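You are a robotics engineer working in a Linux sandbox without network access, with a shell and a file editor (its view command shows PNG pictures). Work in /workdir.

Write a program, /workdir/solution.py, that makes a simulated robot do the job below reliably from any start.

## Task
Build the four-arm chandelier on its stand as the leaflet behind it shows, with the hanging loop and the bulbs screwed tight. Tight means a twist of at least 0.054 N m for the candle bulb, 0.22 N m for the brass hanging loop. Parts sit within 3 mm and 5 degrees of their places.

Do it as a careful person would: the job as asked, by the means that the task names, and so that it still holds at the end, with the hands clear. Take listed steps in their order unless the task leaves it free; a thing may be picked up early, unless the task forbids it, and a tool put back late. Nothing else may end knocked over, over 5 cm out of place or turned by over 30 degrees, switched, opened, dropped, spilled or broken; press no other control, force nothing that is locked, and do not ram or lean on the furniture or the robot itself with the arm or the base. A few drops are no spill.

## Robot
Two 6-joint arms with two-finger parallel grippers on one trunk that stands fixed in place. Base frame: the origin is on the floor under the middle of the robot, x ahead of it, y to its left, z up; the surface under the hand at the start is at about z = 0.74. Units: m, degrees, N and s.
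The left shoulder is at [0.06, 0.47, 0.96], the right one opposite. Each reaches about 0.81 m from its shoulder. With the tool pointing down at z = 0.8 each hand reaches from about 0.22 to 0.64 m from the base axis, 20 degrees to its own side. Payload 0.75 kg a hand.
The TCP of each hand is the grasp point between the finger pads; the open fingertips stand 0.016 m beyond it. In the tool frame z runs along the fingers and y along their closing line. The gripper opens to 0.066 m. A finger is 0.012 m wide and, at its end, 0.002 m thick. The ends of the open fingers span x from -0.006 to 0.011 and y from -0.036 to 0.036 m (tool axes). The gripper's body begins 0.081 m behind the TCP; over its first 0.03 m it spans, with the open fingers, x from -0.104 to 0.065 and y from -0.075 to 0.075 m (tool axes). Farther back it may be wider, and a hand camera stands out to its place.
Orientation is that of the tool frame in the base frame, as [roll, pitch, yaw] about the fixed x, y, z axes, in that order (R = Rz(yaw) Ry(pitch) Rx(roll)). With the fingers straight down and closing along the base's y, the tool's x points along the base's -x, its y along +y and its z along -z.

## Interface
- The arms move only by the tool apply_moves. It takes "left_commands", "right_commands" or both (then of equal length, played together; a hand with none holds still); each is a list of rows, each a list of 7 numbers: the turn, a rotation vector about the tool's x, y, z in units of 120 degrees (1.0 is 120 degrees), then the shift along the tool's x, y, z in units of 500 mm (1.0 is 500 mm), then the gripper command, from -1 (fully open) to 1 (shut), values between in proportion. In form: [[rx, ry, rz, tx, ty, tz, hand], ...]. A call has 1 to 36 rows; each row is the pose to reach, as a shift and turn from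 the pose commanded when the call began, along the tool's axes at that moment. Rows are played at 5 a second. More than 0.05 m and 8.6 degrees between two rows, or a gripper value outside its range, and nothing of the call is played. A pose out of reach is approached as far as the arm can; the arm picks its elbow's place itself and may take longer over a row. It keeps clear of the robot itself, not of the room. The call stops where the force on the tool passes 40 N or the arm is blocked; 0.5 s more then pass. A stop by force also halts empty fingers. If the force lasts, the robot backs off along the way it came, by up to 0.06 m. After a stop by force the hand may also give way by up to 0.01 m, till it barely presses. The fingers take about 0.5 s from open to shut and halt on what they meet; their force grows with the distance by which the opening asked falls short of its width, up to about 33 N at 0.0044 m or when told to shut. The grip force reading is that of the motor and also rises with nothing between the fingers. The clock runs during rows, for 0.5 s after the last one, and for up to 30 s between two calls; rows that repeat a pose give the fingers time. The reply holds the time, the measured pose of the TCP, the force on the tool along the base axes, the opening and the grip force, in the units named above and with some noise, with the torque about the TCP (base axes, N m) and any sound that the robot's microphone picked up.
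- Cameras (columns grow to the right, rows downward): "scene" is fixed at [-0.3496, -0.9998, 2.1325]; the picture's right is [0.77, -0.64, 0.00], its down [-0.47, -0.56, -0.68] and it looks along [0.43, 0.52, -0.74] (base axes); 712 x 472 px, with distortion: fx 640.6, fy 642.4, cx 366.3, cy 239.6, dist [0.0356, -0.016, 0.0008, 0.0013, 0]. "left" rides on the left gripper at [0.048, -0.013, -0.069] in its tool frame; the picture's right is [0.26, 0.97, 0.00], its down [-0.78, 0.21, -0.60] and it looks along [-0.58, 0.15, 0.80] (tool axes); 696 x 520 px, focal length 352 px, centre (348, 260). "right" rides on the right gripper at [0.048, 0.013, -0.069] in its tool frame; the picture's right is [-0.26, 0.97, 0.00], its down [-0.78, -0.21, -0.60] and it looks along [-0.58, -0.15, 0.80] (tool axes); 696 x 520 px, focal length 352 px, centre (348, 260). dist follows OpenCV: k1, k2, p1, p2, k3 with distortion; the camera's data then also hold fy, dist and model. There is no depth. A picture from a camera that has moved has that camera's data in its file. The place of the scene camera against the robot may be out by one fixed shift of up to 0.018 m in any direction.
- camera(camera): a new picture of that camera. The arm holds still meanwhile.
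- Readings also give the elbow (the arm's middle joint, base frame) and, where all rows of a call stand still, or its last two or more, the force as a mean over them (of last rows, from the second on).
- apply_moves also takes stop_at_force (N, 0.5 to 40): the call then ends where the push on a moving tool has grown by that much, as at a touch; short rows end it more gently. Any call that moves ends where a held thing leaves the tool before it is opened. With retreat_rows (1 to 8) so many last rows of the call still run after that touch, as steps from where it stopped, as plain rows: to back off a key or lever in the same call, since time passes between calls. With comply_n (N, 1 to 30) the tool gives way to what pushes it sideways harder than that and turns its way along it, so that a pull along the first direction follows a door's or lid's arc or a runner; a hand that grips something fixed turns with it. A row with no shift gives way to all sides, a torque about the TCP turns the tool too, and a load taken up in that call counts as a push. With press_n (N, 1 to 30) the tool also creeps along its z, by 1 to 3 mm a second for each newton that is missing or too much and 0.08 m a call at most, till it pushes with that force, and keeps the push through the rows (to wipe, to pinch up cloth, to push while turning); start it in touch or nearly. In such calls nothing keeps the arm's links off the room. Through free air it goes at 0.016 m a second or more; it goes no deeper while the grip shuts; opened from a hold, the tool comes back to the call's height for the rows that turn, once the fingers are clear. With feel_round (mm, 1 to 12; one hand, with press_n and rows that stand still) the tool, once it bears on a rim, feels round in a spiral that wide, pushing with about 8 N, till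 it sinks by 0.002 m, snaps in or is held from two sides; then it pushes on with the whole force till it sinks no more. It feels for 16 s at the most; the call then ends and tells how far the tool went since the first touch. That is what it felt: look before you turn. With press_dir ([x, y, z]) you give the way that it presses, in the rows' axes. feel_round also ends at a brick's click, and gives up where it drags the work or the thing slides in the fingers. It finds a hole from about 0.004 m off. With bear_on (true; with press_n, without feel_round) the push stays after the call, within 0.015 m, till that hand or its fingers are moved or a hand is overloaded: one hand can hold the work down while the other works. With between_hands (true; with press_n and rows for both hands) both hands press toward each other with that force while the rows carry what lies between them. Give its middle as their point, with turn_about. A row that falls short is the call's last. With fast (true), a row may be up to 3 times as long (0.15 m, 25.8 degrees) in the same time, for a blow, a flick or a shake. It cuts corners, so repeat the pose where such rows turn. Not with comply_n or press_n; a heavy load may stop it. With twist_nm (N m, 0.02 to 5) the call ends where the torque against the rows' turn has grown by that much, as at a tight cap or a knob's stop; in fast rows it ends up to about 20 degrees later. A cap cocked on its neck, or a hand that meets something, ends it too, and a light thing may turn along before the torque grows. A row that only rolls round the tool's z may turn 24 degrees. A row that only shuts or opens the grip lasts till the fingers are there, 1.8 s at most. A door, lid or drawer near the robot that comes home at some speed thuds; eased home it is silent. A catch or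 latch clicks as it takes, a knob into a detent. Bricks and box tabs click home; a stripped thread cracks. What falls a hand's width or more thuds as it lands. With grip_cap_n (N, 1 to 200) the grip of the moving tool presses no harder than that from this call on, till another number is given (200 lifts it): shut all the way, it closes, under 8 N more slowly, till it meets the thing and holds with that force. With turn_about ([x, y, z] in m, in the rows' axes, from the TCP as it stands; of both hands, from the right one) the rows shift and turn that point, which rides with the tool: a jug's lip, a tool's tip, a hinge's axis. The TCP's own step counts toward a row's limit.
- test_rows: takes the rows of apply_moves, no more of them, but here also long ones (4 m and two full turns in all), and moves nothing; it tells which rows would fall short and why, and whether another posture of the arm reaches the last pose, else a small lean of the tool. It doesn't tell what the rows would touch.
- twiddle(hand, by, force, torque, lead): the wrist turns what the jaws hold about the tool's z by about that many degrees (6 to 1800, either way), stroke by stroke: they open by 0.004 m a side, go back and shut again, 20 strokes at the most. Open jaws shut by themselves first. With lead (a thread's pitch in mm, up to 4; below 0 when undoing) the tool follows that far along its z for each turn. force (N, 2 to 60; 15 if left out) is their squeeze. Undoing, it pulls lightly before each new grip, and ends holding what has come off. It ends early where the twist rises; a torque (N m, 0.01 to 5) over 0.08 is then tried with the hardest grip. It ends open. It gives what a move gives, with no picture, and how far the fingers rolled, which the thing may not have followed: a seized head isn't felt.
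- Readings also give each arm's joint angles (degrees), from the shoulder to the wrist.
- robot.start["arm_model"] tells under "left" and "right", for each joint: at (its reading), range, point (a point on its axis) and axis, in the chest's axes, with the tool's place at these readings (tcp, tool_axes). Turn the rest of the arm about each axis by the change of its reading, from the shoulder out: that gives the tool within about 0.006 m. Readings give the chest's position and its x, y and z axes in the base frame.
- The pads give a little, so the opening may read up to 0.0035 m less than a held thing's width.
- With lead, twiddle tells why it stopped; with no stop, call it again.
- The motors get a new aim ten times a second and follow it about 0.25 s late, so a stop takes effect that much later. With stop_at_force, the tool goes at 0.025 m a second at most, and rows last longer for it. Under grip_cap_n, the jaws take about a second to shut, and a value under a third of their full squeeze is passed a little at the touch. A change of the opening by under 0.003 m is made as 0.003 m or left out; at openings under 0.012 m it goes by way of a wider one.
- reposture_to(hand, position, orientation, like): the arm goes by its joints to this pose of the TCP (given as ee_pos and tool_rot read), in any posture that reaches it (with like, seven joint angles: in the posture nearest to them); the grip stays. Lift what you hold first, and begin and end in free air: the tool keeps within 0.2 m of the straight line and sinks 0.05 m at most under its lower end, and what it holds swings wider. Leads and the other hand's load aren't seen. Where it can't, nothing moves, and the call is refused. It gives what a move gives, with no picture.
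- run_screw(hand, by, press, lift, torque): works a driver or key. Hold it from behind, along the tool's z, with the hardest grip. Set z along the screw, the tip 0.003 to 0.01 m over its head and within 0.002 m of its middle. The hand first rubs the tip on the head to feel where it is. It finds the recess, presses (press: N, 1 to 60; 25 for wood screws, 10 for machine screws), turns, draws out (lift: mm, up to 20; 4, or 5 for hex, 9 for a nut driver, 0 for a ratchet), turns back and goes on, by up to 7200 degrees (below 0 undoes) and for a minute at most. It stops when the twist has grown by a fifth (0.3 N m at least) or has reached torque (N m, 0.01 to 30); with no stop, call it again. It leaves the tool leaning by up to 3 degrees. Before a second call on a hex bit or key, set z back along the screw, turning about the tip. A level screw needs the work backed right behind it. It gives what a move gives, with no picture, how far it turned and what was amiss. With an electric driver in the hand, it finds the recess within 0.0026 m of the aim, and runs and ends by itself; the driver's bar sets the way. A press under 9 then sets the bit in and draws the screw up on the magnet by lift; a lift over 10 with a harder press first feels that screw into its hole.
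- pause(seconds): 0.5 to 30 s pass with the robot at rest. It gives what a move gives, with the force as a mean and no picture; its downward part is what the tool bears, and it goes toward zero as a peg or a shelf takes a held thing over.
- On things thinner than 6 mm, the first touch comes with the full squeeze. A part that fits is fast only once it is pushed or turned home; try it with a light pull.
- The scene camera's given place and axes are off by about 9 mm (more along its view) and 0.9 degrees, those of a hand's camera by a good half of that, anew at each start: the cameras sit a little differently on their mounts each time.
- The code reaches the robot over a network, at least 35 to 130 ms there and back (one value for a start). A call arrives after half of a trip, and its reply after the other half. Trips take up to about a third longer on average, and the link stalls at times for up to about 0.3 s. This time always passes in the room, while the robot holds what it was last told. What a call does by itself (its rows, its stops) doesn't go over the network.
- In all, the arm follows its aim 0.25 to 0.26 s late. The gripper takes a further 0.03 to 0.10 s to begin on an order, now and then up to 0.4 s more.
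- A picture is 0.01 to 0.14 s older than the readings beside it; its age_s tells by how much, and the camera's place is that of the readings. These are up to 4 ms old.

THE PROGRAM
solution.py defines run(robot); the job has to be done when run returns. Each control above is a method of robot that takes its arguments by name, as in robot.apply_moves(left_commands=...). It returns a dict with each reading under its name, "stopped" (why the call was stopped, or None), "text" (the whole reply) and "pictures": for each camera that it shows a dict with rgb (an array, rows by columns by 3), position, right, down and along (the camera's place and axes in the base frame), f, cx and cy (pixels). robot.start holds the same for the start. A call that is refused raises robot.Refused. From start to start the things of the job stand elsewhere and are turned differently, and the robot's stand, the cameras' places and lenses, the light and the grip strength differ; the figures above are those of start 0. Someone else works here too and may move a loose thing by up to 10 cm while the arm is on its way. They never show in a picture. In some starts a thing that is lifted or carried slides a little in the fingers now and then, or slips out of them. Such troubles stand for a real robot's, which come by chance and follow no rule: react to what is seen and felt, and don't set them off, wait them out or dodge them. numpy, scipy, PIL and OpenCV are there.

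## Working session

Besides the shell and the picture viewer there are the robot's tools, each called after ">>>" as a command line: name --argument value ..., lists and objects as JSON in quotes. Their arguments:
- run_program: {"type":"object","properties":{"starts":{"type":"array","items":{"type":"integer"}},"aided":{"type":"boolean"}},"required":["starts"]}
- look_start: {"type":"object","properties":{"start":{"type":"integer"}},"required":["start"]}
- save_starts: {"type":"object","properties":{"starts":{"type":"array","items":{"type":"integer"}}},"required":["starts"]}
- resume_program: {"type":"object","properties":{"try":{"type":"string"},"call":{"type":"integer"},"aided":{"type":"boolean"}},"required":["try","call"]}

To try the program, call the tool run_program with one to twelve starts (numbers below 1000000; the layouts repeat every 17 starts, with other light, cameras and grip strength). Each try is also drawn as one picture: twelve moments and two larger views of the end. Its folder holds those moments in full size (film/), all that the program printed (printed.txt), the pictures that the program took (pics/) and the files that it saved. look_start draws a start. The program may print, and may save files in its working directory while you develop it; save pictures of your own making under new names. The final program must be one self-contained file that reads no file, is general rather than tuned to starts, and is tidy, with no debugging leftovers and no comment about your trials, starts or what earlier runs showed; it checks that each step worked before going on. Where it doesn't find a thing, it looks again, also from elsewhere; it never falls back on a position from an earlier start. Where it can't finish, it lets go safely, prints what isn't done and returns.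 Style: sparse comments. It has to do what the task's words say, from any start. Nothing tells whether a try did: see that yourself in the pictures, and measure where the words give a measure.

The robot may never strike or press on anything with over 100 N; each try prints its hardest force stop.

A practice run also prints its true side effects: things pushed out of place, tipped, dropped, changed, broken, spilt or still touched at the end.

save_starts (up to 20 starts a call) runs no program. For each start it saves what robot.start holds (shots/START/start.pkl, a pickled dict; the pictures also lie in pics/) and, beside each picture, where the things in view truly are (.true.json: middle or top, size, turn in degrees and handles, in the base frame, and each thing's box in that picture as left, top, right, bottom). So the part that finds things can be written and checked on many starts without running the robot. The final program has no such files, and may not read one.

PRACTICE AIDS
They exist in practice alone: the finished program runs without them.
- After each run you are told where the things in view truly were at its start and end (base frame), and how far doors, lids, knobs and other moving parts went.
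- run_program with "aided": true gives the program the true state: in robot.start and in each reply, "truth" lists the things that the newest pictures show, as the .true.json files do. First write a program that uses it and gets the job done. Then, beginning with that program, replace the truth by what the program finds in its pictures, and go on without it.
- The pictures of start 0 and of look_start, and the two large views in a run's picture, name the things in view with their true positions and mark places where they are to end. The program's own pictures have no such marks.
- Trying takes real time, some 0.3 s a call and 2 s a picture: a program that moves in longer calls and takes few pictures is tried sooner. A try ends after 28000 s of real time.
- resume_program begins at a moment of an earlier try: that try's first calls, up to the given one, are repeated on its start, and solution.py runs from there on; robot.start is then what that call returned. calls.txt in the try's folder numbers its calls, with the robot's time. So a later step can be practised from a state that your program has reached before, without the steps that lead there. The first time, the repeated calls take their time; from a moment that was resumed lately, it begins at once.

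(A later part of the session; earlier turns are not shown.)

```bash
cd /workdir; cat dev/s85_job.py; cat dev/devrun.py
```

```text
class Job(Handling):
    """Decides what to do next, from where the parts are."""

    def __init__(self, robot):
        super().__init__(robot)
        self.fitted, self.berth, self.seats, self.faults = {}, None, {}, []
        arms = [part for part in self.world.parts if part.kind == "arm"]
        for kind, (point, top) in SEATS.items():
            T, entry = pose(np.array(point) * MM), (top - point[2]) * MM
            if kind == "arm":
                self.seats[kind] = [Place(self.body, pose(R=rz(a)) @ T, entry, True) for a in (0, 90, 180, 270)]
            else:
                self.seats[kind] = [Place(parent, T, entry, True) for parent in (arms if point[0] else [self.body])]

    def loose(self):
        return [part for part in self.world.things(self.tray, self.body) if part not in self.fitted]

    def ghosts(self, kind):
        """The chandelier as it will be when parts of this kind are fitted, and the way of the body to its berth."""
        B, found = self.body.pose(), []
        bodies = [B]
        if self.berth is not None:
            found = [("body", pose(point)) for point in np.linspace(B[:3, 3], self.berth, 5)]
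            bodies = [pose(self.berth, rz(a) @ B[:3, :3]) for a in (0, 45)]
        for B, name in product(bodies, list(SEATS)[:list(SEATS).index(kind) + 1]):
            for k, seat in enumerate(self.seats[name]):
                found.append((name, B @ (seat.T if seat.parent is self.body else self.seats["arm"][k].T @ seat.T)))
        return found

    def spots(self, part, room, rest):
        """Free places where a part can rest for a while, upright or not, and how cramped they are."""
        step = 0.045 if rest or part.kind == "arm" else 0.0225
        points = np.vstack([grid((-0.135, -0.36), (0.14, 0.3), step),
                            grid((-0.14, -0.52), (0.09, -0.425), step) + UP * (TABLE - TRAY)])
        R = rests(part.kind)[rest]
        low = pose(-UP * (part.shape.hull @ R[2]).min() - R @ part.shape.middle * [1, 1, 0], R) if rest else np.eye(4)
        T = (pose(points)[:, None] @ twins("pan")[::3 if rest else 24] @ low).reshape(-1, 4, 4)
        X = apply(self.tray.pose() @ T, part.shape.studs)
        places = [Place(self.tray, t) for t in T[np.ptp(self.world.ground(X), axis=1) == 0]]
        if part.kind == "bulb" and not rest:
            places += [Place(self.tray, pose((x * MM, -0.3353, 0)), 14.5 * MM) for x in COLUMNS]
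        if part.kind == "arm" and not rest:
            places = [Place(self.tray, pose((x * MM, 0.36, 0), rz(-90)), 17 * MM) for x in COLUMNS]
        T, entries = np.array([place.pose() for place in places]), np.array([place.entry for place in places])
        column = np.hstack([apply(T, part.shape.studs) + UP * h for h in (3 * MM, 0.04)])
        gaps = room.gap(column + np.outer(entries, UP)[:, None], 0.0)
        bare = self.room(room.hand, without=self.world.parts, snug=[]).gap(column + UP * 2 * MM, 4 * MM) > 0
        cost = 1 - ramp(gaps, 0.008, 0.025) + (entries == 0) * (part.kind == "bulb") * 1.5
        good = (gaps > 0.008) & (bare | (entries > 0)) & (norm(T[:, :3, 3] - part.pose()[:3, 3]) > 0.015)
        return [place for place, ok in zip(places, good) if ok], cost[good]

    def direct(self, hand, part, holds, widths, seats):
        room = self.room(hand, without=[part], snug=[self.body, *self.fitted])
        costs, ways = room.puts(part.kind, holds, widths, seats)
        return costs.min(1), [partial(self.fit, hand, *ways[k]) for k in costs.argmin(1)]

    def wanted(self, hand, part, seats):
        """What it costs to fit a part with each of its grips."""
        holds, widths = grips(part.kind)
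        cost = unease(part.kind, holds)
        easy = cost < 1.5
        if seats:
            cost[easy] = self.direct(hand, part, holds[easy], widths[easy], seats)[0]
        return np.where(easy, cost, np.inf)

    def relay(self, hand, part, holds, widths, seats, rest=0, any_grip=False):
        """Putting a part down where it can be taken better: by the right hand, or an arm by the left."""
        kind, taker = part.kind, self.left if part.kind == "arm" else self.right
        later = self.room(taker, without=[part], snug=[], ghosts=self.ghosts(kind))
        now = self.room(hand, without=[part], snug=[])
        spots, cramped = self.spots(part, later, rest)
        wanted = self.wanted(self.right, part, seats)
        if kind == "arm":
            wanted = passes(kind, *grips(kind), wanted)[0].min((1, 2))
        if any_grip:
            wanted = np.minimum(wanted, 1 + (lean(grips(kind)[0] @ pose(R=DOWN)) / 45).clip(0, 2) ** 2)
        usable = np.isfinite(wanted)
        best, moves = np.full(len(holds), np.inf), [None] * len(holds)
        if not spots or not usable.any():
            return best, moves

        def costs(chosen, collide):
            places = [spots[k] for k in chosen]
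            T = np.array([place.pose() for place in places])
            takes = later.takes(kind, *(a[usable] for a in grips(kind)), T, collide)[0].min(2) + wanted[usable]
            puts, ways = now.puts(kind, holds, widths, places, collide)
            value = takes.min(1) + cramped[chosen] + norm(T[:, :3, 3] - part.pose()[:3, 3])
            return puts.reshape(len(holds), len(places), -1) + value[:, None], ways

        centres = np.array([spot.pose()[:3, 3] for spot in spots])
        rough = np.concatenate([costs(k, False)[0].min((0, 2)) for k in np.array_split(range(len(spots)), len(spots) // 10 + 1)])
        rough += 2 * (1 - ramp(norm(centres - (self.body.pose()[:3, 3] if self.berth is None else self.berth)), 0.14, 0.24))
        for count in range(16):
            if np.isinf(rough.min()) or count >= 3 and best.min() < 1.5 + count / 4:
                break
            k = rough.argmin()
            rough += 0.5 * (norm(centres - centres[k]) < 0.04)
            rough[k] = np.inf
            cost, ways = costs([k], True)
            for i in np.flatnonzero(cost.min((1, 2)) < best):
                best[i], moves[i] = cost[i].min(), partial(self.put, hand, *ways[cost[i].argmin()])
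        return best, moves

    def handover(self, hand, part, holds, widths, seats):
        wanted = self.wanted(self.right, part, seats)
        if hand is self.right:
            wanted = passes(part.kind, *grips(part.kind), wanted)[0].min((1, 2)) + 2
            wanted = np.minimum(wanted, self.wanted(self.left, part, seats))
        costs, G = passes(part.kind, holds, widths, wanted)
        return costs.min((1, 2)), [partial(self.meet, hand, cost.ravel(), G.reshape(-1, 4, 4), seats) for cost in costs]

    def choose(self, part, offers, seats):
        """The cheapest next move; offers give for each hand the costs, holds and widths that are to be had."""
        tiers = [(0, self.direct), (0.6 if part.kind == "arm" else 7, self.handover)] if seats else []
        tiers += [(6 if part.kind == "arm" else 3, self.relay), (8, partial(self.relay, any_grip=True))]
        tiers += [(9, partial(self.relay, rest=k, any_grip=True)) for k in range(1, len(rests(part.kind)))]
        tiers.sort(key=lambda tier: tier[0])
        best = (np.inf, None, None, None)
        for (toll, tier), (hand, (costs, holds, widths)) in product(tiers, offers.items()):
            k = np.flatnonzero(costs + toll + 0.5 < best[0])
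            if len(k):
                onward, moves = tier(hand, part, holds[k], widths[k], seats)
                total = costs[k] + onward + toll
                if total.min() < best[0]:
                    best = total.min(), hand, k[total.argmin()], moves[total.argmin()]
        return best

    def fetch(self, parts, seats, hands=None):
        """Picks up that one of the parts which is easiest to take on from there; False if none can be."""
        best = (np.inf,)
        for part in sorted(parts, key=lambda part: norm(part.middle() - self.body.middle())):
            (holds, widths), offers, poses = grips(part.kind), {}, {}
            for hand in hands or self.hands[::-1]:
                room = self.room(hand, snug=[part], partner=bool(hand.partner.load))
                costs, G = room.takes(part.kind, holds, widths, levelled(part.kind, part.pose()))
                offers[hand], poses[hand] = (costs.min(1), holds, widths), G[np.arange(len(G)), costs.argmin(1)]
            cost, hand, k, move = self.choose(part, offers, seats)
            if cost < best[0]:
                best = cost, hand, part, poses[hand][k], widths[k]
                note("plan", part.kind, hand.side, "cost", cost, "take", offers[hand][0][k], "grip", k, move.func.__name__)
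            if best[0] < (4 if part.kind == "arm" else 2.5):
                break
        if np.isfinite(best[0]):
            self.pick(*best[1:])
        return np.isfinite(best[0])

    def deliver(self, hand, seats):
        part = hand.load
        offer = np.zeros(1), inv(part.value)[None], np.array([hand.load_width + 1.5 * MM])
        hand.tries += 1
        cost, _, _, move = self.choose(part, {hand: offer}, seats if hand.tries <= 4 else [])
        note("deliver", part.kind, hand.side, cost, move and move.func.__name__)
        if move is None or hand.tries > 6:
            self.set_down(hand)
            raise Trouble(f"the {part.kind} cannot be brought to its place as it is held")
        move()

    def fit(self, hand, place, twin, drop):
        part = hand.load
        if not self.put(hand, place, twin, drop):
            if part.kind == "arm":
                raise Trouble("the arm does not go home")
            self.faults.append(f"a {part.kind} does not go home")
        self.fitted[part] = place

    def meet(self, giver, costs, G, seats):
        """Holds the load out where the other hand can take it, and has it taken."""
        part, taker, count = giver.load, giver.partner, 3000
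        chosen = np.argsort(costs)[:min(8, np.isfinite(costs).sum())]
        tilts = self.rng.normal(size=(count, 3)) * [1, 1, 0] * self.rng.choice([0.05, 0.3, 1.5], (count, 1))
        R = Rotation.from_rotvec(tilts).as_matrix() @ rz(self.rng.uniform(0, 360, count))
        T = pose(self.rng.uniform((0.28, -0.1, 0.84), (0.5, 0.25, 1.0), (count, 3)) - R @ part.shape.middle, R)
        total, picks = 4 * (T[:, 2, 3] - TRAY) + lean(T) / 60, np.arange(count)
        for collide in (False, True):
            P, Q = T[picks] @ inv(part.value), T[picks, None] @ G[chosen]
            cost = total[picks] + self.room(giver).effort([P, backed(P, 0.04)], giver.width + SPARE, 0.0, collide)
            slopes = np.where(lean(Q @ pose(R=DOWN)) < 75, costs[chosen], np.inf)
            cost += self.room(taker, without=[part]).effort([Q, backed(Q, 0.05)], OPEN, slopes, collide).min(1)
            cost += 3 * (1 - ramp(self.room(giver).gap(apply(T[picks], part.shape.studs), 0.0), 0.01, 0.025))
            picks, least = picks[np.argsort(cost)[:150]], cost.min()
        note("meet", least, T[picks[0], :3, 3], lean(T[picks[0]]))
        if np.isinf(least):
            raise Trouble("the hands cannot meet")
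        self.travel(giver, T[picks[0]] @ inv(part.value))
        self.watch(giver)
        if not self.fetch([part], seats, [taker]):
            raise Trouble(f"the other hand cannot take the {part.kind}")

    def holder(self):
        return next((hand for hand in self.hands if hand.load), None)

    def persist(self, step, done, attempts):
        """Repeats a step until its aim is reached."""
        for _ in range(attempts):
            try:
                if not self.body.known:
                    self.seek(["body"])
                if self.body.known and not done():
                    step()
                elif self.body.known:
                    return True
            except Trouble as trouble:
                print(f"Trying again: {trouble}.")
        return self.body.known and done()

    def set_aside(self, part):
        start = part.pose()[:3, 3]

        def step():
            if not part.known:
                self.seek([part.kind])
            elif self.holder():
                self.deliver(self.holder(), [])
            elif not self.fetch([part], []):
                raise Trouble(f"the {part.kind} cannot be moved out of the way")

        self.persist(step, lambda: part.known and not self.holder() and norm(part.pose()[:3, 3] - start) > 0.012, 5)
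        if self.holder():
            self.set_down(self.holder())

    def stretch(self, points):
        """How hard it is for the right hand to stand upright over sockets at these points."""
        points = points * [1, 1, 0] + UP * (TRAY + 0.225)
        return ((45 - self.right.joints_for(upright("right", points))[..., 2]).clip(0) / 10) ** 2

    def sockets(self):
        return np.array([apply(self.body.pose() @ seat.T, SOCKET) for seat in self.seats["arm"]])

    def in_the_way(self, part, goals):
        start, X = self.body.pose()[:3, 3], apply(part.pose(), part.shape.studs)[:, None] * [1, 1, 0] + UP * TRAY
        along = np.clip(((X - start) * (goals - start)).sum(-1) / norm(goals - start).clip(MM) ** 2, 0, 1)
        return norm(X - start - along[..., None] * (goals - start)).min(0) < 0.076 + 0.014

    def choose_berth(self):
        start = self.body.pose()[:3, 3]
        goals = apply(self.tray.pose(), grid((-0.118, -0.19), (0.06, 0.1)))
        outward = unit((goals - SHOULDER["right"]) * [1, 1, 0])
        pegs = self.room(self.right, without=self.world.parts, snug=[])
        cost = np.where(pegs.gap(goals[:, None] + Lathe.ring(60) * 0.081 + UP * 5 * MM, 2 * MM) > 0, 0, np.inf)
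        cost += self.stretch(goals + 0.105 * outward) + 3 * norm(goals - start)
        cost += ((0.076 - self.world.tray_edge(goals)[0]).clip(0) / 0.02) ** 2
        for part in self.loose():
            crowding = 1 - ramp(norm((goals - part.middle())[:, :2]), 0.12, 0.22)
            cost += 0.4 * np.maximum(self.in_the_way(part, goals), crowding)
        note("berth", goals[cost.argmin()], "from", start, "cost", cost.min())
        return goals[cost.argmin()]

    def bring_body(self):
        """Slides the body, too heavy to lift, to where the right hand reaches straight down to all four sockets."""
        self.berth = self.choose_berth()
        for part in self.loose() * 2:
            if part.known and self.in_the_way(part, self.berth[None])[0]:
                self.set_aside(part)
        B, berth, self.berth = self.body.pose(), self.berth, None
        angle = wrap(heading(berth - SHOULDER["right"]) + 45 - heading(B[:, 0]), 90)
        motion, best = np.r_[berth - B[:3, 3], UP * angle * DEG], (np.inf,)

        def moved(T, share):
            return nudged(B, motion * share) @ inv(B) @ T

        for hand, share in product(self.hands, (1, 0.5)):
            cost, G = self.room(hand, snug=[self.body]).takes("body", *grips("body"), B)
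            stages = [moved(G, share * k / 4) for k in (1, 2, 3, 4)]
            cost = self.room(hand, without=[self.body]).effort(stages + [backed(stages[3], 0.03)], 0.02, cost + 8 * (1 - share))
            best = min(best, (cost.min(), hand, G.reshape(-1, 4, 4)[cost.argmin()], share), key=lambda entry: entry[0])
        if np.isinf(best[0]):
            raise Trouble("the body cannot be reached")
        _, hand, G, share = best
        note("drag", best[0], hand.side, lean(G @ pose(R=DOWN)), "turn", angle, "yaw to be", heading(B[:, 0]) + angle)
        self.grasp(hand, self.body, G, grips("body")[1][0])
        B = pose(self.body.pose()[:3, 3])
        path = [moved(hand.pose(), s) for s in np.linspace(0, share, int(norm(motion[:3]) / 0.006 + abs(angle) / 4) + 2)]
        if hand.follow(hand.joints_for(np.array(path[1:])), learn=False):
            lag = (path[-1] - hand.pose())[:3, 3] * [1, 1, 0]
            note("lag", lag)
            hand.play([shifted(hand.command, lag * min(0.8, 0.015 / norm(lag).clip(MM)) * k / 3) for k in (1, 2, 3, 3)])
        self.body.put(pose(self.body.pose()[:3, 3] * [1, 1, 0] + UP * TRAY), spread(3, 3))
        self.let_go(hand)
        self.body.lose()

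    def make_room(self):
        """Moves away the parts that could not be picked up from under or beside the growing chandelier."""
        for part in sorted(self.loose(), key=lambda part: norm(part.middle() - self.body.middle())):
            if part.known and part.kind != "arm" and norm((part.middle() - self.body.middle())[:2]) < 0.25:
                ghosts = self.ghosts(part.kind)
                T = levelled(part.kind, part.pose())
                others = [other for other in self.loose() if list(SEATS).index(other.kind) < list(SEATS).index(part.kind)]
                costs = [self.room(hand, without=others, snug=[part], ghosts=ghosts).takes(part.kind, *grips(part.kind), T)[0]
                         for hand in self.hands]
                column = np.vstack([apply(T, part.shape.studs) + UP * h for h in (0.02, 0.05)])
                gap = self.room(self.right, without=self.world.things(), snug=[], ghosts=ghosts).gap(column, 0.0)
                note("room", part.kind, np.min(costs), gap)
                if np.min(costs) > 2 or gap < 0.008:
                    self.set_aside(part)

    def mount(self, kind):
        seats = [seat for seat in self.seats[kind] if seat not in self.fitted.values()]
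        parts = [part for part in self.loose() if part.kind == kind]
        if self.holder():
            self.deliver(self.holder(), seats if self.holder().load.kind == kind else [])
        elif not parts:
            self.seek([kind])
        elif not self.fetch(parts, seats):
            gaps = {other: min(norm(other.middle() - part.middle()) for part in parts)
                    for other in self.loose() if other.kind not in (kind, "arm")}
            if min(gaps.values(), default=1) < 0.1:
                self.set_aside(min(gaps, key=gaps.get))
            for part in parts:
                part.lose()
            raise Trouble(f"no {kind} can be picked up")

    def count(self, kind):
        return sum(part.kind == kind for part in self.fitted)

    def prepare(self):
        if not self.tray.known:
            self.survey()
        self.seek(list(COUNTS))
        holders = apply(self.tray.pose(), np.array([(x * MM, 0.36, 0) for x in COLUMNS]))
        for part in self.loose():
            if part.kind == "arm" and lean(part.pose()) < 30 and norm(holders - part.pose()[:3, 3]).min() > 0.012:
                self.set_aside(part)
        if not self.persist(self.bring_body, lambda: self.stretch(self.sockets()).max() < 3, 6):
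            raise Trouble("the body cannot be brought within reach")
        self.make_room()

    def assemble(self):
        for kind in SEATS:
            for count in range(COUNTS[kind]):
                if not self.persist(partial(self.mount, kind), lambda: self.count(kind) > count, 14):
                    raise Trouble(f"the next {kind} cannot be fitted")

    def finish(self):
        for hand in sorted(self.hands, key=lambda hand: hand.load is None):
            for step in (partial(self.deliver, seats=[]), self.set_down, self.park):
                try:
                    if hand.load or step == self.park:
                        step(hand)
                except Trouble as trouble:
                    print(f"While clearing away: {trouble}.")
        self.faults += [f"{COUNTS[kind] - self.count(kind)} x {kind} not fitted" for kind in SEATS if self.count(kind) < COUNTS[kind]]
        print("Not done: " + "; ".join(self.faults) + "." if self.faults else "The chandelier is built.")


def run(robot):
    job = Job(robot)
    try:
        job.prepare()
        job.assemble()
    except (Trouble, robot.Refused) as trouble:
        print(f"Giving up: {trouble}.")
    job.finish()
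import pickle,time,os,sys,traceback
class Tap:
    """dev: records calls"""
    def __init__(s,robot): s.r=robot;s.start=robot.start;s.log=[];s.n=0;s.Refused=robot.Refused;s.t=robot.start.get('t',0);s.pic=0;s.truth=None
    def __getattr__(s,name):
        if name.startswith('__'): raise AttributeError(name)
        f=getattr(s.r,name)
        def call(**kw):
            s.n+=1
            try: r=f(**kw)
            except s.Refused as e: note('REFUSED',name,str(e)[:300]);raise
            s.t=r.get('t',s.t)
            q={k:v for k,v in r.items() if k!='pictures'}
            q['pictures']={c:{k:v for k,v in p.items() if k!='rgb'} for c,p in r.get('pictures',{}).items()}
            if r.get('stopped') or 'as far as the arm' in r['text']: note('STOP',name,{k:v for k,v in kw.items() if 'commands' not in k},r.get('stopped'),'|',r['text'][:230].replace('\n',' '))
            if r.get('sound'): note('SOUND',r['sound'])
            s.log.append((s.n,name,kw,q));return r
        return call
    def save(s): pickle.dump(s.log,open('log.pkl','wb'))
def fm(w):
    if isinstance(w,np.ndarray): return str(w.real.round(2) if w.dtype==complex else (w/U6).round(1) if w.shape==(6,) else w.round(4))
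    return f'{w:.4f}' if isinstance(w,float) else str(w)
TAP=None
def note(*w):
    with open("log.txt","a") as f: print(f"[{TAP.t:4.0f} #{TAP.n}]",*map(fm,w),file=f)
_print=print
def print(*w,**k):
    if 'file' not in k and TAP: note('PRINT',*w)
    if 'file' in k or not str(w[0]).startswith('Trying'): _print(*w,**k)
def show(t,T=None):
    sd=np.sqrt(np.diag(t.belief.cov)[t.ids])/U6
    return f"{t.kind} {(t.value[:3,3]*1000).round(1)} {(turn_vector(t.value[:3,:3])/DEG).round(1) if T is None else (twist_between(T,t.value)/U6).round(1)} sd {sd.round(1)}"
class _P(pickle.Pickler):
    def persistent_id(s,o): return 'robot' if isinstance(o,Tap) else ('shape',next(k for k,v in SHAPES.items() if v is o)) if isinstance(o,Shape) and o is not FINGERTIP else None
class _U(pickle.Unpickler):
    def persistent_load(s,p): return s.robot if p=='robot' else SHAPES[p[1]]
    def find_class(s,m,n): return globals()[n] if n in globals() and not m.startswith(('numpy','scipy','builtins')) else super().find_class(m,n)
def checkpoint(robot,state,name):
    sys.modules.setdefault(World.__module__,type(sys)('m')).__dict__.update(globals())
    with open(f'cp_{robot.n}.pkl','wb') as f: _P(f).dump((robot.n,state))
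    note('CHECKPOINT',name)
def restore(robot,path):
    with open(path,'rb') as f:
        u=_U(f);u.robot=robot;robot.n,state=u.load();return state
_look,_absorb=Hand.look,World.absorb
def look(self):
    v=_look(self);v.n=TAP.n;return v
Hand.look=look
def absorb(self,view,hint=None):
    if SNAP and not hasattr(view,'outlines'):
        sys.modules.setdefault(World.__module__,type(sys)('m')).__dict__.update(globals())
        with open(f'b_{view.n}.pkl','wb') as f: _P(f).dump((self,view.hand,view.q,view.width,cv2.imencode('.png',view.rgb)[1],view.f,view.centre))
    _absorb(self,view,hint)
    cv2.imwrite(f'v_{view.n}.jpg',drawn(view),[1,88])
    if VERBOSE: note('   look',view.n,view.hand.side,fmt({t:s for t,s in view.support.items() if len(view.outlines[t])>25}))
World.absorb=absorb
SNAP=VERBOSE=True
RESUME=None
STOP_AFTER=None
class Enough(Exception): pass
class DevJob(Job):
    def mount(self,kind):
        if STOP_AFTER and STOP_AFTER(self,kind): raise Enough
        checkpoint(TAP,self,f'mount {kind} {self.count(kind)}');super().mount(kind)
    def bring_body(self):
        checkpoint(TAP,self,'body');super().bring_body()
    def make_room(self):
        checkpoint(TAP,self,'room');super().make_room();self.prepared=True
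    def find(self,views,points):
        before=[p for p in self.world.parts if not p.known]
        super().find(views,points)
        for p in before: note('found' if p.known else 'MISSING',p.kind,*([p.pose()[:3,3],'lean',round(float(lean(p.pose())),1),'yaw',round(float(heading(p.pose()[:,0]))),'score',round(float(p.score),2)] if p.known else []))
def run(robot):
    global TAP
    TAP=Tap(robot);job=restore(TAP,RESUME) if RESUME else DevJob(TAP)
    try:
        try:
            if not getattr(job,'prepared',0): job.prepare()
            job.assemble()
        except (Trouble,robot.Refused) as trouble:
            print(f"Giving up: {trouble}.")
        checkpoint(TAP,job,'end');job.finish()
    except Enough: pass
    except Exception: traceback.print_exc(file=sys.stdout)
    TAP.save();note('cpu',time.process_time())
```

```bash
cd /workdir; cat dev/s00_head.py dev/s60_hand.py dev/s70_plan.py
```

```text
"""Assembles the four-arm chandelier with two arms and their hand cameras."""
from functools import cached_property, lru_cache, partial, reduce
from itertools import islice, product, zip_longest

import cv2
import numpy as np
from scipy import ndimage
from scipy.interpolate import CubicSpline
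from scipy.optimize import minimize
from scipy.spatial import ConvexHull, cKDTree
from scipy.spatial.transform import Rotation

DEBUG = False
MM = 0.001
DEG = np.pi / 180
UP = np.array([0.0, 0.0, 1.0])


# ---------------------------------------------------------------- poses

def about_axis(k, degrees):
    R, i, j = np.zeros(np.shape(degrees) + (3, 3)), (k + 1) % 3, (k + 2) % 3
    c, s = np.cos(np.multiply(degrees, DEG)), np.sin(np.multiply(degrees, DEG))
    R[..., k, k], R[..., i, i], R[..., j, j], R[..., j, i], R[..., i, j] = 1, c, c, s, -s
    return R


rx, ry, rz = (partial(about_axis, k) for k in range(3))


def turn(vector):
    return cv2.Rodrigues(np.asarray(vector, float))[0]


def turn_vector(R):
    return Rotation.from_matrix(R).as_rotvec()


def pose(p=(0, 0, 0), R=np.eye(3)):
    T = np.zeros(np.broadcast_shapes(np.shape(p)[:-1], R.shape[:-2]) + (4, 4))
    T[..., :3, :3], T[..., :3, 3], T[..., 3, 3] = R, p, 1
    return T


def inv(T):
    return np.linalg.inv(T)


def apply(T, points):
    return points @ T[..., :3, :3].swapaxes(-1, -2) + (T[:3, 3] if T.ndim == 2 else T[..., None, :3, 3])


def nudged(T, twist):
    """T shifted by twist[:3] and turned about its own origin by twist[3:]."""
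    return pose(T[..., :3, 3] + twist[:3], turn(twist[3:]) @ T[..., :3, :3])


def shifted(T, shift):
    return pose(T[..., :3, 3] + shift, T[..., :3, :3])


def twist_between(A, B):
    return np.r_[B[:3, 3] - A[:3, 3], turn_vector(B[:3, :3] @ A[:3, :3].T)]


def norm(v):
    return np.sqrt((v * v).sum(-1))


def unit(v):
    return v / np.maximum(norm(v), 1e-12)[..., None]


def heading(v):
    return np.arctan2(v[..., 1], v[..., 0]) / DEG


def wrap(angle, period=360.0):
    return (angle + period / 2) % period - period / 2


def lean(T):
    return np.arccos(np.clip(T[..., 2, 2], -1, 1)) / DEG



# ---------------------------------------------------------------- moving a hand

class Trouble(Exception):
    """A step did not go as it should."""


def floats(values):
    return np.asarray(values, float).tolist()


def gripper_balls():
    """Balls (x, y, z, radius) round the shut gripper, and the side to which each goes as it opens."""
    balls = []
    for back, count in ((1, 4), (4.5, 4), (9, 4), (15, 3), (23, 3), (34, 3), (48, 3), (65, 3), (84, 3)):
        half, margin = min(1.3 + 0.41 * back, 24) / 2, 0.4 + 0.04 * back
        front = min(8.3 + 0.21 * back + 0.5 * max(back - 35, 0), 30)
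        for x, side in product(np.linspace(half - min(1.5 + 0.33 * back, 26), front - half, count), (1, -1)):
            balls.append((x, side * (half + margin - 0.4), 16 - back, half + margin, side))
    balls += [(x, y, -95, 16, 0) for x in (-21, 0, 21) for y in range(-63, 64, 21)]
    balls += [(55, y, -80, 30, 0) for y in (-15, 15)] + [(x, 0, -130, 34, 0) for x in (-80, -40)]
    balls += [(0, 0, z, 46, 0) for z in (-135, -168, -200)]
    balls = np.array(balls)
    return balls[:, :3] * MM, balls[:, 3] * MM, balls[:, 4]


BALLS, RADII, SIDES = gripper_balls()


def opened(width):
    return BALLS + np.multiply.outer(width, np.outer(SIDES, [0, 0.5, 0]))


def gripper_distance(X, width):
    bulk = (norm(X - centre) - radius for centre, radius in zip(BALLS[SIDES == 0], RADII[SIDES == 0]))
    return reduce(np.minimum, bulk, np.maximum(finger_distance(X, width), -0.1 - X[..., 2]))


class Hand(Limb):
    """Keeps track of the way in which each joint leans on its friction, and of how its aim has drifted."""
    GIVE = np.array([0.04, 0.08, 0.1, 0.03, 0.03, 0.05])

    def __init__(self, robot, belief, side):
        super().__init__(belief, side)
        self.robot, self.asked, self.cast = robot, OPEN, np.zeros(2)
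        self.load, self.load_width, self.tries, self.partner = None, 0.0, 0, None
        self.way, self.drift, self.shunned = np.zeros(6), np.zeros(6), []
        self.take(robot.start)
        self.command, self.exact = forward(side, self.q + friction(self.q)[0]), False

    def take(self, reply):
        R = Rotation.from_euler("xyz", reply[self.side + "_tool_rot"], degrees=True).as_matrix()
        self.q = inverse(self.side, pose(reply[self.side + "_ee_pos"], R))
        self.width, self.text = reply[self.side + "_width"], reply["text"]
        self.twist = -np.dot(reply[self.side + "_wrist_torque"], R[:, 2])
        return reply

    def anchor(self):
        """Makes the commanded pose known again; for free air."""
        q = self.q + friction(self.q)[0]
        T = forward(self.side, q)
        angles = Rotation.from_matrix(T[:3, :3]).as_euler("xyz", degrees=True)
        try:
            self.take(self.robot.reposture_to(hand=self.side, position=floats(T[:3, 3]), orientation=floats(angles),
                                              like=floats(np.insert(q, 2, 0))))
        except self.robot.Refused:
            return
        self.command, self.exact, self.way = T, True, np.zeros(6)

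    def play(self, poses, **options):
        """Commands a series of poses; False if the robot stopped before their end."""
        steps = []
        for last, T in zip([self.command] + poses, poses):
            span = twist_between(last, T)
            rolls = np.allclose(last[:3, 2:], T[:3, 2:])
            count = int(max(norm(span[:3]) / 0.048, norm(span[3:]) / DEG / (23.5 if rolls else 8.3))) + 1
            steps += [nudged(last, span * (k + 1) / count) for k in range(count)]
        while steps:
            rows = [floats([*turn_vector(T[:3, :3]) / DEG / 120, *T[:3, 3] / 0.5, 1 - 2 * self.asked / OPEN])
                    for T in inv(self.command) @ steps[:36]]
            reply = self.take(self.robot.apply_moves(**{self.side + "_commands": rows}, **options))
            self.command, steps = steps[:36][-1], steps[36:]
            if reply["stopped"] or "as far as the arm can" in reply["text"]:
                offset = 0 if "now the measured one" in reply["text"] else friction(self.q)[0]
                self.command, self.exact = forward(self.side, self.q + offset), False
                return False
        return True

    def follow(self, path, learn=True, **options):
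        """Runs through joint angles so that the joints, not their commands, arrive."""
        commands = []
        for previous, q in zip([self.q, *path], path):
            self.way = np.clip(self.way + (q - previous) / self.GIVE, -1, 1)
            self.drift = self.drift * np.exp(-norm(q - previous) / 15)
            sag, drag = friction(q)
            commands.append(forward(self.side, q + sag + self.way * drag + self.drift))
        done = self.play(commands + commands[-1:], **options)
        if done and learn:
            self.drift += 0.7 * np.clip(path[-1] - self.q, -0.6, 0.6)
        return done

    def slide(self, T, step=0.008, **options):
        start = self.pose()
        span = twist_between(start, T)
        count = int(max(norm(span[:3]) / step, norm(span[3:]) / DEG / 4)) + 1
        return self.follow([self.joints_for(nudged(start, span * (k + 1) / count)) for k in range(count)], **options)

    def settle(self, T, tolerance, step=0.008, tip=np.zeros(3), way=UP):
        """Brings a point of the tool to where it is at T; the wrist, with its low friction, trims it across the way."""
        if self.joints_for(T)[2] < JOINTS[0, 2] - 1:
            raise Trouble("the place is out of reach")
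        across, done = np.eye(3) - np.outer(way, way), self.slide(T, step)
        for attempt in range(7):
            if not done:
                self.shunned.append(self.joints_for(T))
                raise Trouble("the hand was stopped")
            now = apply(self.pose(), tip)
            miss = apply(T, tip) - now
            level = abs(miss @ way) < (1.5 + 0.3 * attempt) * MM
            note("     settle", miss * 1000, "q", self.joints_for(T) - self.q + 0j)
            if attempt == 6 or level and norm(miss @ across) < tolerance:
                return norm(miss)
            if level and norm(miss @ across) < 3 * MM:
                slopes = np.array([apply(self.pose(self.q + d), tip) - now for d in np.eye(6)[3:5]]) @ across
                trim = np.linalg.solve(slopes @ slopes.T + (0.7 * MM) ** 2 * np.eye(2), slopes @ miss)
                done = self.follow([self.q + np.r_[0, 0, 0, trim, 0]])
            else:
                done = self.slide(T, step)

    def roll(self, angle, step=23.0, rest=0, **options):
        """Turns the last joint alone."""
        count, command = int(abs(angle) / step) + 1, self.command
        before = self.q[5]
        done = self.play([command @ pose(R=rz(angle * min((k + 1) / count, 1))) for k in range(count + rest)], **options)
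        if not done and "now the measured one" not in self.text:
            self.command = command @ pose(R=rz(MIRROR[self.side] * (self.q[5] - before)))
        return done

    def jaws(self, width, **options):
        self.asked = float(np.clip(width, 0, OPEN))
        self.play([self.command] * 2, **options)

    def look(self):
        return View(self, self.robot.camera(camera=self.side)["pictures"][self.side])

    def balls(self, q, width, load=None):
        """Centres and radii of balls round the gripper, the forearm and a load."""
        T, joint = self.pose(q), elbow(self.side, q)[..., None, :]
        X = apply(T, opened(width))
        forearm = joint + (X[..., -1:, :] - joint) * np.linspace(0.2, 0.8, 4)[:, None]
        studs = apply(T, apply(load.value, load.shape.studs) if load else np.zeros((0, 3)))
        return np.concatenate([X, forearm, studs], -2), np.r_[RADII, [0.046] * 4, [2 * MM] * studs.shape[-2]]


# ---------------------------------------------------------------- planning

SPARE, LIFT, HOVER = 10 * MM, 28 * MM, 20 * MM
SOCKET = np.array([91.1 * MM, 0, 0])
SCREWS = {"loop": 1.5 * MM, "bulb": 2.8 * MM}
# The point gripped, the turns about z and tilts of the tool, how far beyond the TCP the point lies, the width,
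# and the slant of a bent tube there.
SITES = {
    "body": [((0, 0, 113), (0,), range(-60, 61, 15), 10, 9.8)],
    "arm": [((91.1, 0, 62), (60, 90, 120, 240, 270, 300), range(-90, 91, 15), 4, 18.4),
            ((7, 0, 38), (0, 180), range(-90, 91, 15), 7, 7.6), ((20, 0, 48), (0, 180), range(-90, 91, 15), 5, 7.6),
            ((0, 0, 12), (90, 270), (-105, -90, -75, 75, 90, 105), 11, 18),
            ((91.1, 0, 64), (90, 270), (-90, -75, -60, -45, 45, 60, 75, 90), 10, 18.4),
            ((39, 0, 33.3), (90, 270), (-120, -105, -90, -75, 75, 90, 105, 120), 11, 7.6, -29)],
    "plate": [((0, 0, 6.4), (0,), range(-45, 46, 15), 11, 52.8), ((0, 0, 3), (0,), range(135, 226, 15), 11, 52.8)],
    "baluster": [((0, 0, 20), (0,), range(-165, 181, 15), 4, 45.8)],
    "bead": [((0, 0, 15), (0,), range(-90, 91, 15), 6, 33.7)],
    "loop": [((0, 0, 40), (0,), range(-60, 61, 15), 3, 7.2), ((0, 0, 32.3), (90,), range(-105, 106, 15), 11, 36.8),
             ((0, 0, 7), (0, 45, 90, 135), range(-90, 91, 15), 10, 26.2)],
    "pan": [((0, 0, 9), (0,), range(-60, 61, 15), 10, 54), ((0, 0, 8.5), (0,), range(135, 226, 15), 11, 54)],
    "sleeve": [((0, 0, 27), (0,), range(-90, 91, 15), 7, 27.1), ((0, 0, 19), (0,), (-75, -60, -45, 45, 60, 75), 10, 27.1),
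               ((0, 0, 35), (0,), range(-75, 76, 15), 10, 27.1)],
    "bulb": [((0, 0, 53), (0,), range(-105, 106, 15), 3, 35.6), ((0, 0, 9), (0,), range(90, 271, 15), 10, 13.2)],
}


def site_grips(kind, point, yaws, tilts, depth, width, slant=0):
    for yaw, tilt in product(yaws, tilts):
        higher = 2.2 * abs(np.sin(2 * tilt * DEG)) * np.sign(90 - tilt) * (kind in ("plate", "pan"))
        aside = 0 if kind in SCREWS and tilt == 0 else 3.2
        T = pose((point + UP * higher) * MM, ry(slant) @ rz(yaw) @ ry(tilt) @ DOWN)
        yield T @ pose((-aside * MM, 0, -depth * MM)), width * MM


@lru_cache(None)
def grips(kind):
    """Poses of the tool in the part's frame, and the part's width at each."""
    return tuple(np.array(column) for column in zip(*[grip for site in SITES[kind] for grip in site_grips(kind, *site)]))


@lru_cache(None)
def twins(kind):
    """The turns that leave a part as it was."""
    turns = pose(R=rz(np.arange(0, 360, {"arm": 360, "loop": 180}.get(kind, 15))))
    if kind in ("sleeve", "bead"):
        return np.vstack([turns, turns @ pose(UP * SHAPES[kind].high[2], DOWN)])
    return turns


def levelled(kind, T):
    """A round part's pose, turned about its axis till its y is level."""
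    return T if kind in ("arm", "loop") else T @ pose(R=rz(heading(T[2, :2])))


def unease(kind, holds):
    """How ill holds suit the fitting of a part."""
    tilt = lean(holds @ pose(R=DOWN))
    if kind in ("sleeve", "bead"):
        tilt = np.minimum(tilt, 180 - tilt)
    tip = apply(holds, np.array([[0, 0, 6 * MM]]))[:, 0]
    if kind == "arm":
        across = np.abs(holds[:, 1, 1])
        return np.where((norm(tip[:, :2] - SOCKET[:2]) < 0.012) & (tilt < 35), (tilt / 30) ** 2 + 2 * across ** 2, np.inf)
    if kind in SCREWS:
        flat = kind == "bulb" or (np.abs(holds[:, 1, 1]) > 0.9) & (tip[:, 2] > 0.025)
        return np.where((tilt < 20) & flat, (tilt / 10) ** 2, np.inf)
    return np.where(tilt < 95, (tilt / 45) ** 2, np.inf)


def backed(T, distance):
    return T @ pose((0, 0, -distance))


def spun(T, point, angle):
    """T turned about the upright through a point."""
    return pose(point) @ pose(R=rz(angle)) @ pose(-point) @ T


class Place:
    """Where a part comes to rest in the frame of a thing, and how far above that its guide begins."""

    def __init__(self, parent, T, entry=0.0, final=False):
        self.parent, self.T, self.entry, self.final = parent, T, entry, final

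    def pose(self):
        return self.parent.pose() @ self.T

    def tool(self, load, height, pitch=0.0):
        """The pose of the tool that holds its load so high above the place."""
        return shifted(self.pose() @ pose(R=ry(-pitch)), UP * height) @ inv(load.value)

    def height(self, part):
        return part.pose()[2, 3] - self.pose()[2, 3]


class Room:
    """What a hand has to keep clear of. It may come close to the ground and to the snug things."""

    def __init__(self, world, hand, without=(), snug=None, ghosts=(), partner=False):
        self.hand, self.items, self.floor = hand, [], snug is not None
        for thing in world.obstacles(hand.load, *without):
            self.add(thing.shape.solids, thing.pose(), self.floor and (thing in snug or thing is world.tray))
        for kind, T in ghosts:
            self.add(SHAPES[kind].solids, T)
        self.add(FURNITURE, np.eye(4))
        if world.leaflet is not None:
            self.add([LEAFLET], world.leaflet)
        if partner:
            other = hand.partner
            X, radii = other.balls(other.q, other.width)
            back, width, arm = inv(other.pose()), other.width, X[-4:]
            self.items.append((lambda Y: np.minimum(gripper_distance(apply(back, Y), width),
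                                                    norm(Y[:, None] - arm).min(1) - 0.05) - 4 * MM,
                               X.min(0) - 0.05, X.max(0) + 0.05, False))

    def add(self, solids, T, snug=False):
        for solid in solids:
            if not getattr(solid, "flat", False):
                corners = apply(T, solid.corners)
                self.items.append((placed(solid, T), corners.min(0), corners.max(0), snug))

    def gap(self, X, radii):
        """For each set of balls, the least distance to anything, up to 25 mm."""
        shape, radii = X.shape[:-1], np.broadcast_to(radii, X.shape[:-1]).ravel()
        X = X.reshape(-1, 3)
        low, high = (np.ascontiguousarray(X.T) + sign * (radii + 0.025) for sign in (-1, 1))
        gaps = np.minimum(X[:, 2] - radii - TABLE, 0.025)
        if self.floor:
            gaps[gaps > 0] = 0.025
        for distance, a, b, snug in self.items:
            k = np.flatnonzero((high[1] > a[1]) & (low[1] < b[1]) & (low[2] < b[2]) & (high[0] > a[0]) & (low[0] < b[0]))
            if len(k):
                d = distance(X[k]) - radii[k]
                gaps[k] = np.minimum(gaps[k], np.where(snug & (d > 0), 1, d))
        return gaps.reshape(shape).min(-1)

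    def effort(self, stages, width, cost=0.0, collide=True):
        """Adds to cost how awkward and how tight it is to take the tool through the stages."""
        joints = [self.hand.joints_for(T) for T in stages]
        cost = cost + np.max([strain(q) for q in joints], axis=0)
        cost = cost + sum(4 * (np.abs(joints[0] - q).max(-1) < 12) for q in self.hand.shunned)
        width, tight = np.broadcast_to(np.minimum(width, OPEN), cost.shape), np.zeros(cost.shape)
        for q in joints if collide else []:
            left = np.isfinite(cost + tight)
            for k in np.array_split(np.flatnonzero(left), left.sum() // 600 + 1):
                gap = self.gap(*self.hand.balls(q.reshape(-1, 6)[k], width.ravel()[k]))
                tight.flat[k] = np.maximum(tight.flat[k], np.where(gap > 0, 2 * (1 - ramp(gap, 0, 0.012)) ** 2, np.inf))
        return cost + tight

    def takes(self, kind, holds, widths, T, collide=True):
        """Costs and poses of the tool for picking a part up, by hold and by twin."""
        G = T[..., None, None, :, :] @ twins(kind) @ holds[:, None]
        slope = lean(G @ pose(R=DOWN))
        cost = np.where(slope < 80, (slope / 60) ** 2, np.inf) + 3 * G[..., 2, 1] ** 2
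        stages = [G, backed(G, 0.022), backed(G, 0.045), shifted(G, UP * LIFT)]
        return self.effort(stages, widths[:, None] + SPARE, cost, collide), G

    def puts(self, kind, holds, widths, places, collide=True):
        """Costs of putting a part down by hold and by way, and the ways as (place, twin, drop)."""
        turns = twins("pan" if kind == "loop" and lean(places[0].T) < 5 else kind)
        falls = kind not in ("arm", *SCREWS)
        ways = [(place, turn, drop) for place in places for turn in turns
                for drop in ((0, 0.012, 0.024) if falls and place.entry > 0.03 else (0,))]
        rests = {place: place.pose() for place in places}
        T = np.array([shifted(rests[place] @ turn, UP * drop) for place, turn, drop in ways])
        rise, drops = np.array([(place.entry + HOVER - drop, drop) for place, _, drop in ways]).T
        P = T @ holds[:, None]
        stages = [P, backed(P, 0.025), shifted(P, UP * rise[:, None] / 2), shifted(P, UP * rise[:, None])]
        cost = 30 * drops + np.where(lean(P @ pose(R=DOWN)) < 95, 0, np.inf)
        if places[0].final:
            cost = cost + unease(kind, holds)[:, None]
            if kind in SCREWS:
                stages += [spun(P, T[:, :3, 3], -angle) for angle in range(30, 241, 30)]
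        return self.effort(stages, widths[:, None] + SPARE, cost, collide), ways

    def route(self, goal):
        """Joint angles along a curve to the goal that keeps its distance from everything, or None."""
        hand, rng, t = self.hand, np.random.default_rng(0), np.linspace(0, 1, 41)[:, None]
        start, width, best = hand.q, hand.width if hand.load else max(hand.width, hand.asked), (np.inf, None)
        straight = start + (goal - start) * t * t * (3 - 2 * t)
        low, high = np.minimum(JOINTS[0], start), np.maximum(JOINTS[1], start)
        for size in (0, 6, 12, 20, 30, 42, 20, 30):
            bends = rng.normal(size=(2, 14 if size else 1, 1, 6)) * [0.45, 0.45, 0.6, 0.4, 0.5, 0.4] + [0, -1, 0.5, 0, 0.4, 0]
            paths = np.clip(straight + size * 3 * t * (1 - t) * ((1 - t) * bends[0] + t * bends[1]), low, high)
            X, radii = hand.balls(paths, width, hand.load)
            gaps = self.gap(X, radii)
            gone = np.cumsum(norm(np.diff(X, axis=1, prepend=X[:, :1]))[..., :8].mean(-1), axis=1)
            wanted = np.minimum(gaps[:, :1] - MM + 0.15 * gone, gaps[:, -1:] - MM + 0.15 * (gone[:, -1:] - gone))
            short = (np.minimum(wanted, 0.02) - gaps).max(1).clip(0)
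            touches = gaps.min(1) < np.minimum(gaps[:, [0, -1]].min(1), 4 * MM) - MM
            cost = np.where(touches, np.inf, gone[:, -1] + 60 * short)
            best = min(best, (cost.min(), paths[cost.argmin()]), key=lambda entry: entry[0])
            if np.isfinite(cost.min()) and short[cost.argmin()] == 0:
                break
        return None if best[1] is None else paced(hand, best[1])


def paced(hand, path):
    """The path in rows that start and end gently."""
    T = hand.pose(path)
    turns = norm(turn_vector(T[1:, :3, :3] @ T[:-1, :3, :3].swapaxes(1, 2))) / DEG
    rows = np.max([norm(np.diff(T[:, :3, 3], axis=0)) / (0.03 if hand.load else 0.04), turns / 7.5,
                   np.abs(np.diff(path, axis=0)).max(1) / 8], axis=0)
    marks = np.r_[0, np.cumsum(rows + 1e-6)]
    count = int(marks[-1]) + 3
    paces = np.minimum(np.minimum(np.arange(1, count + 1), np.arange(count, 0, -1)) / 2.5, 1)
    return np.transpose([np.interp(np.cumsum(paces) / paces.sum() * marks[-1], marks, q) for q in path.T])


def passes(kind, holds, widths, wanted):
    """Costs of taking a part out of the other hand by its hold, by grip and by twin, and the grips."""
    takers, spans = grips(kind)
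    G = twins(kind) @ takers[:, None]
    costs = np.full((len(holds), *G.shape[:2]), np.inf)
    k = np.flatnonzero(np.isfinite(wanted))
    X = np.concatenate([apply(backed(G[k], back), opened(np.minimum(spans[k, None] + SPARE, OPEN))) for back in (0, 0.025)], -2)
    for cost, hold, width in zip(costs, holds, widths):
        gap = (gripper_distance(apply(inv(hold), X), width + SPARE) - np.tile(RADII, 2)).min(-1)
        cost[k] = wanted[k, None] + np.where(gap > 4 * MM, 3 * (1 - ramp(gap, 0, 0.03)) ** 2, np.inf)
    return costs, G
```

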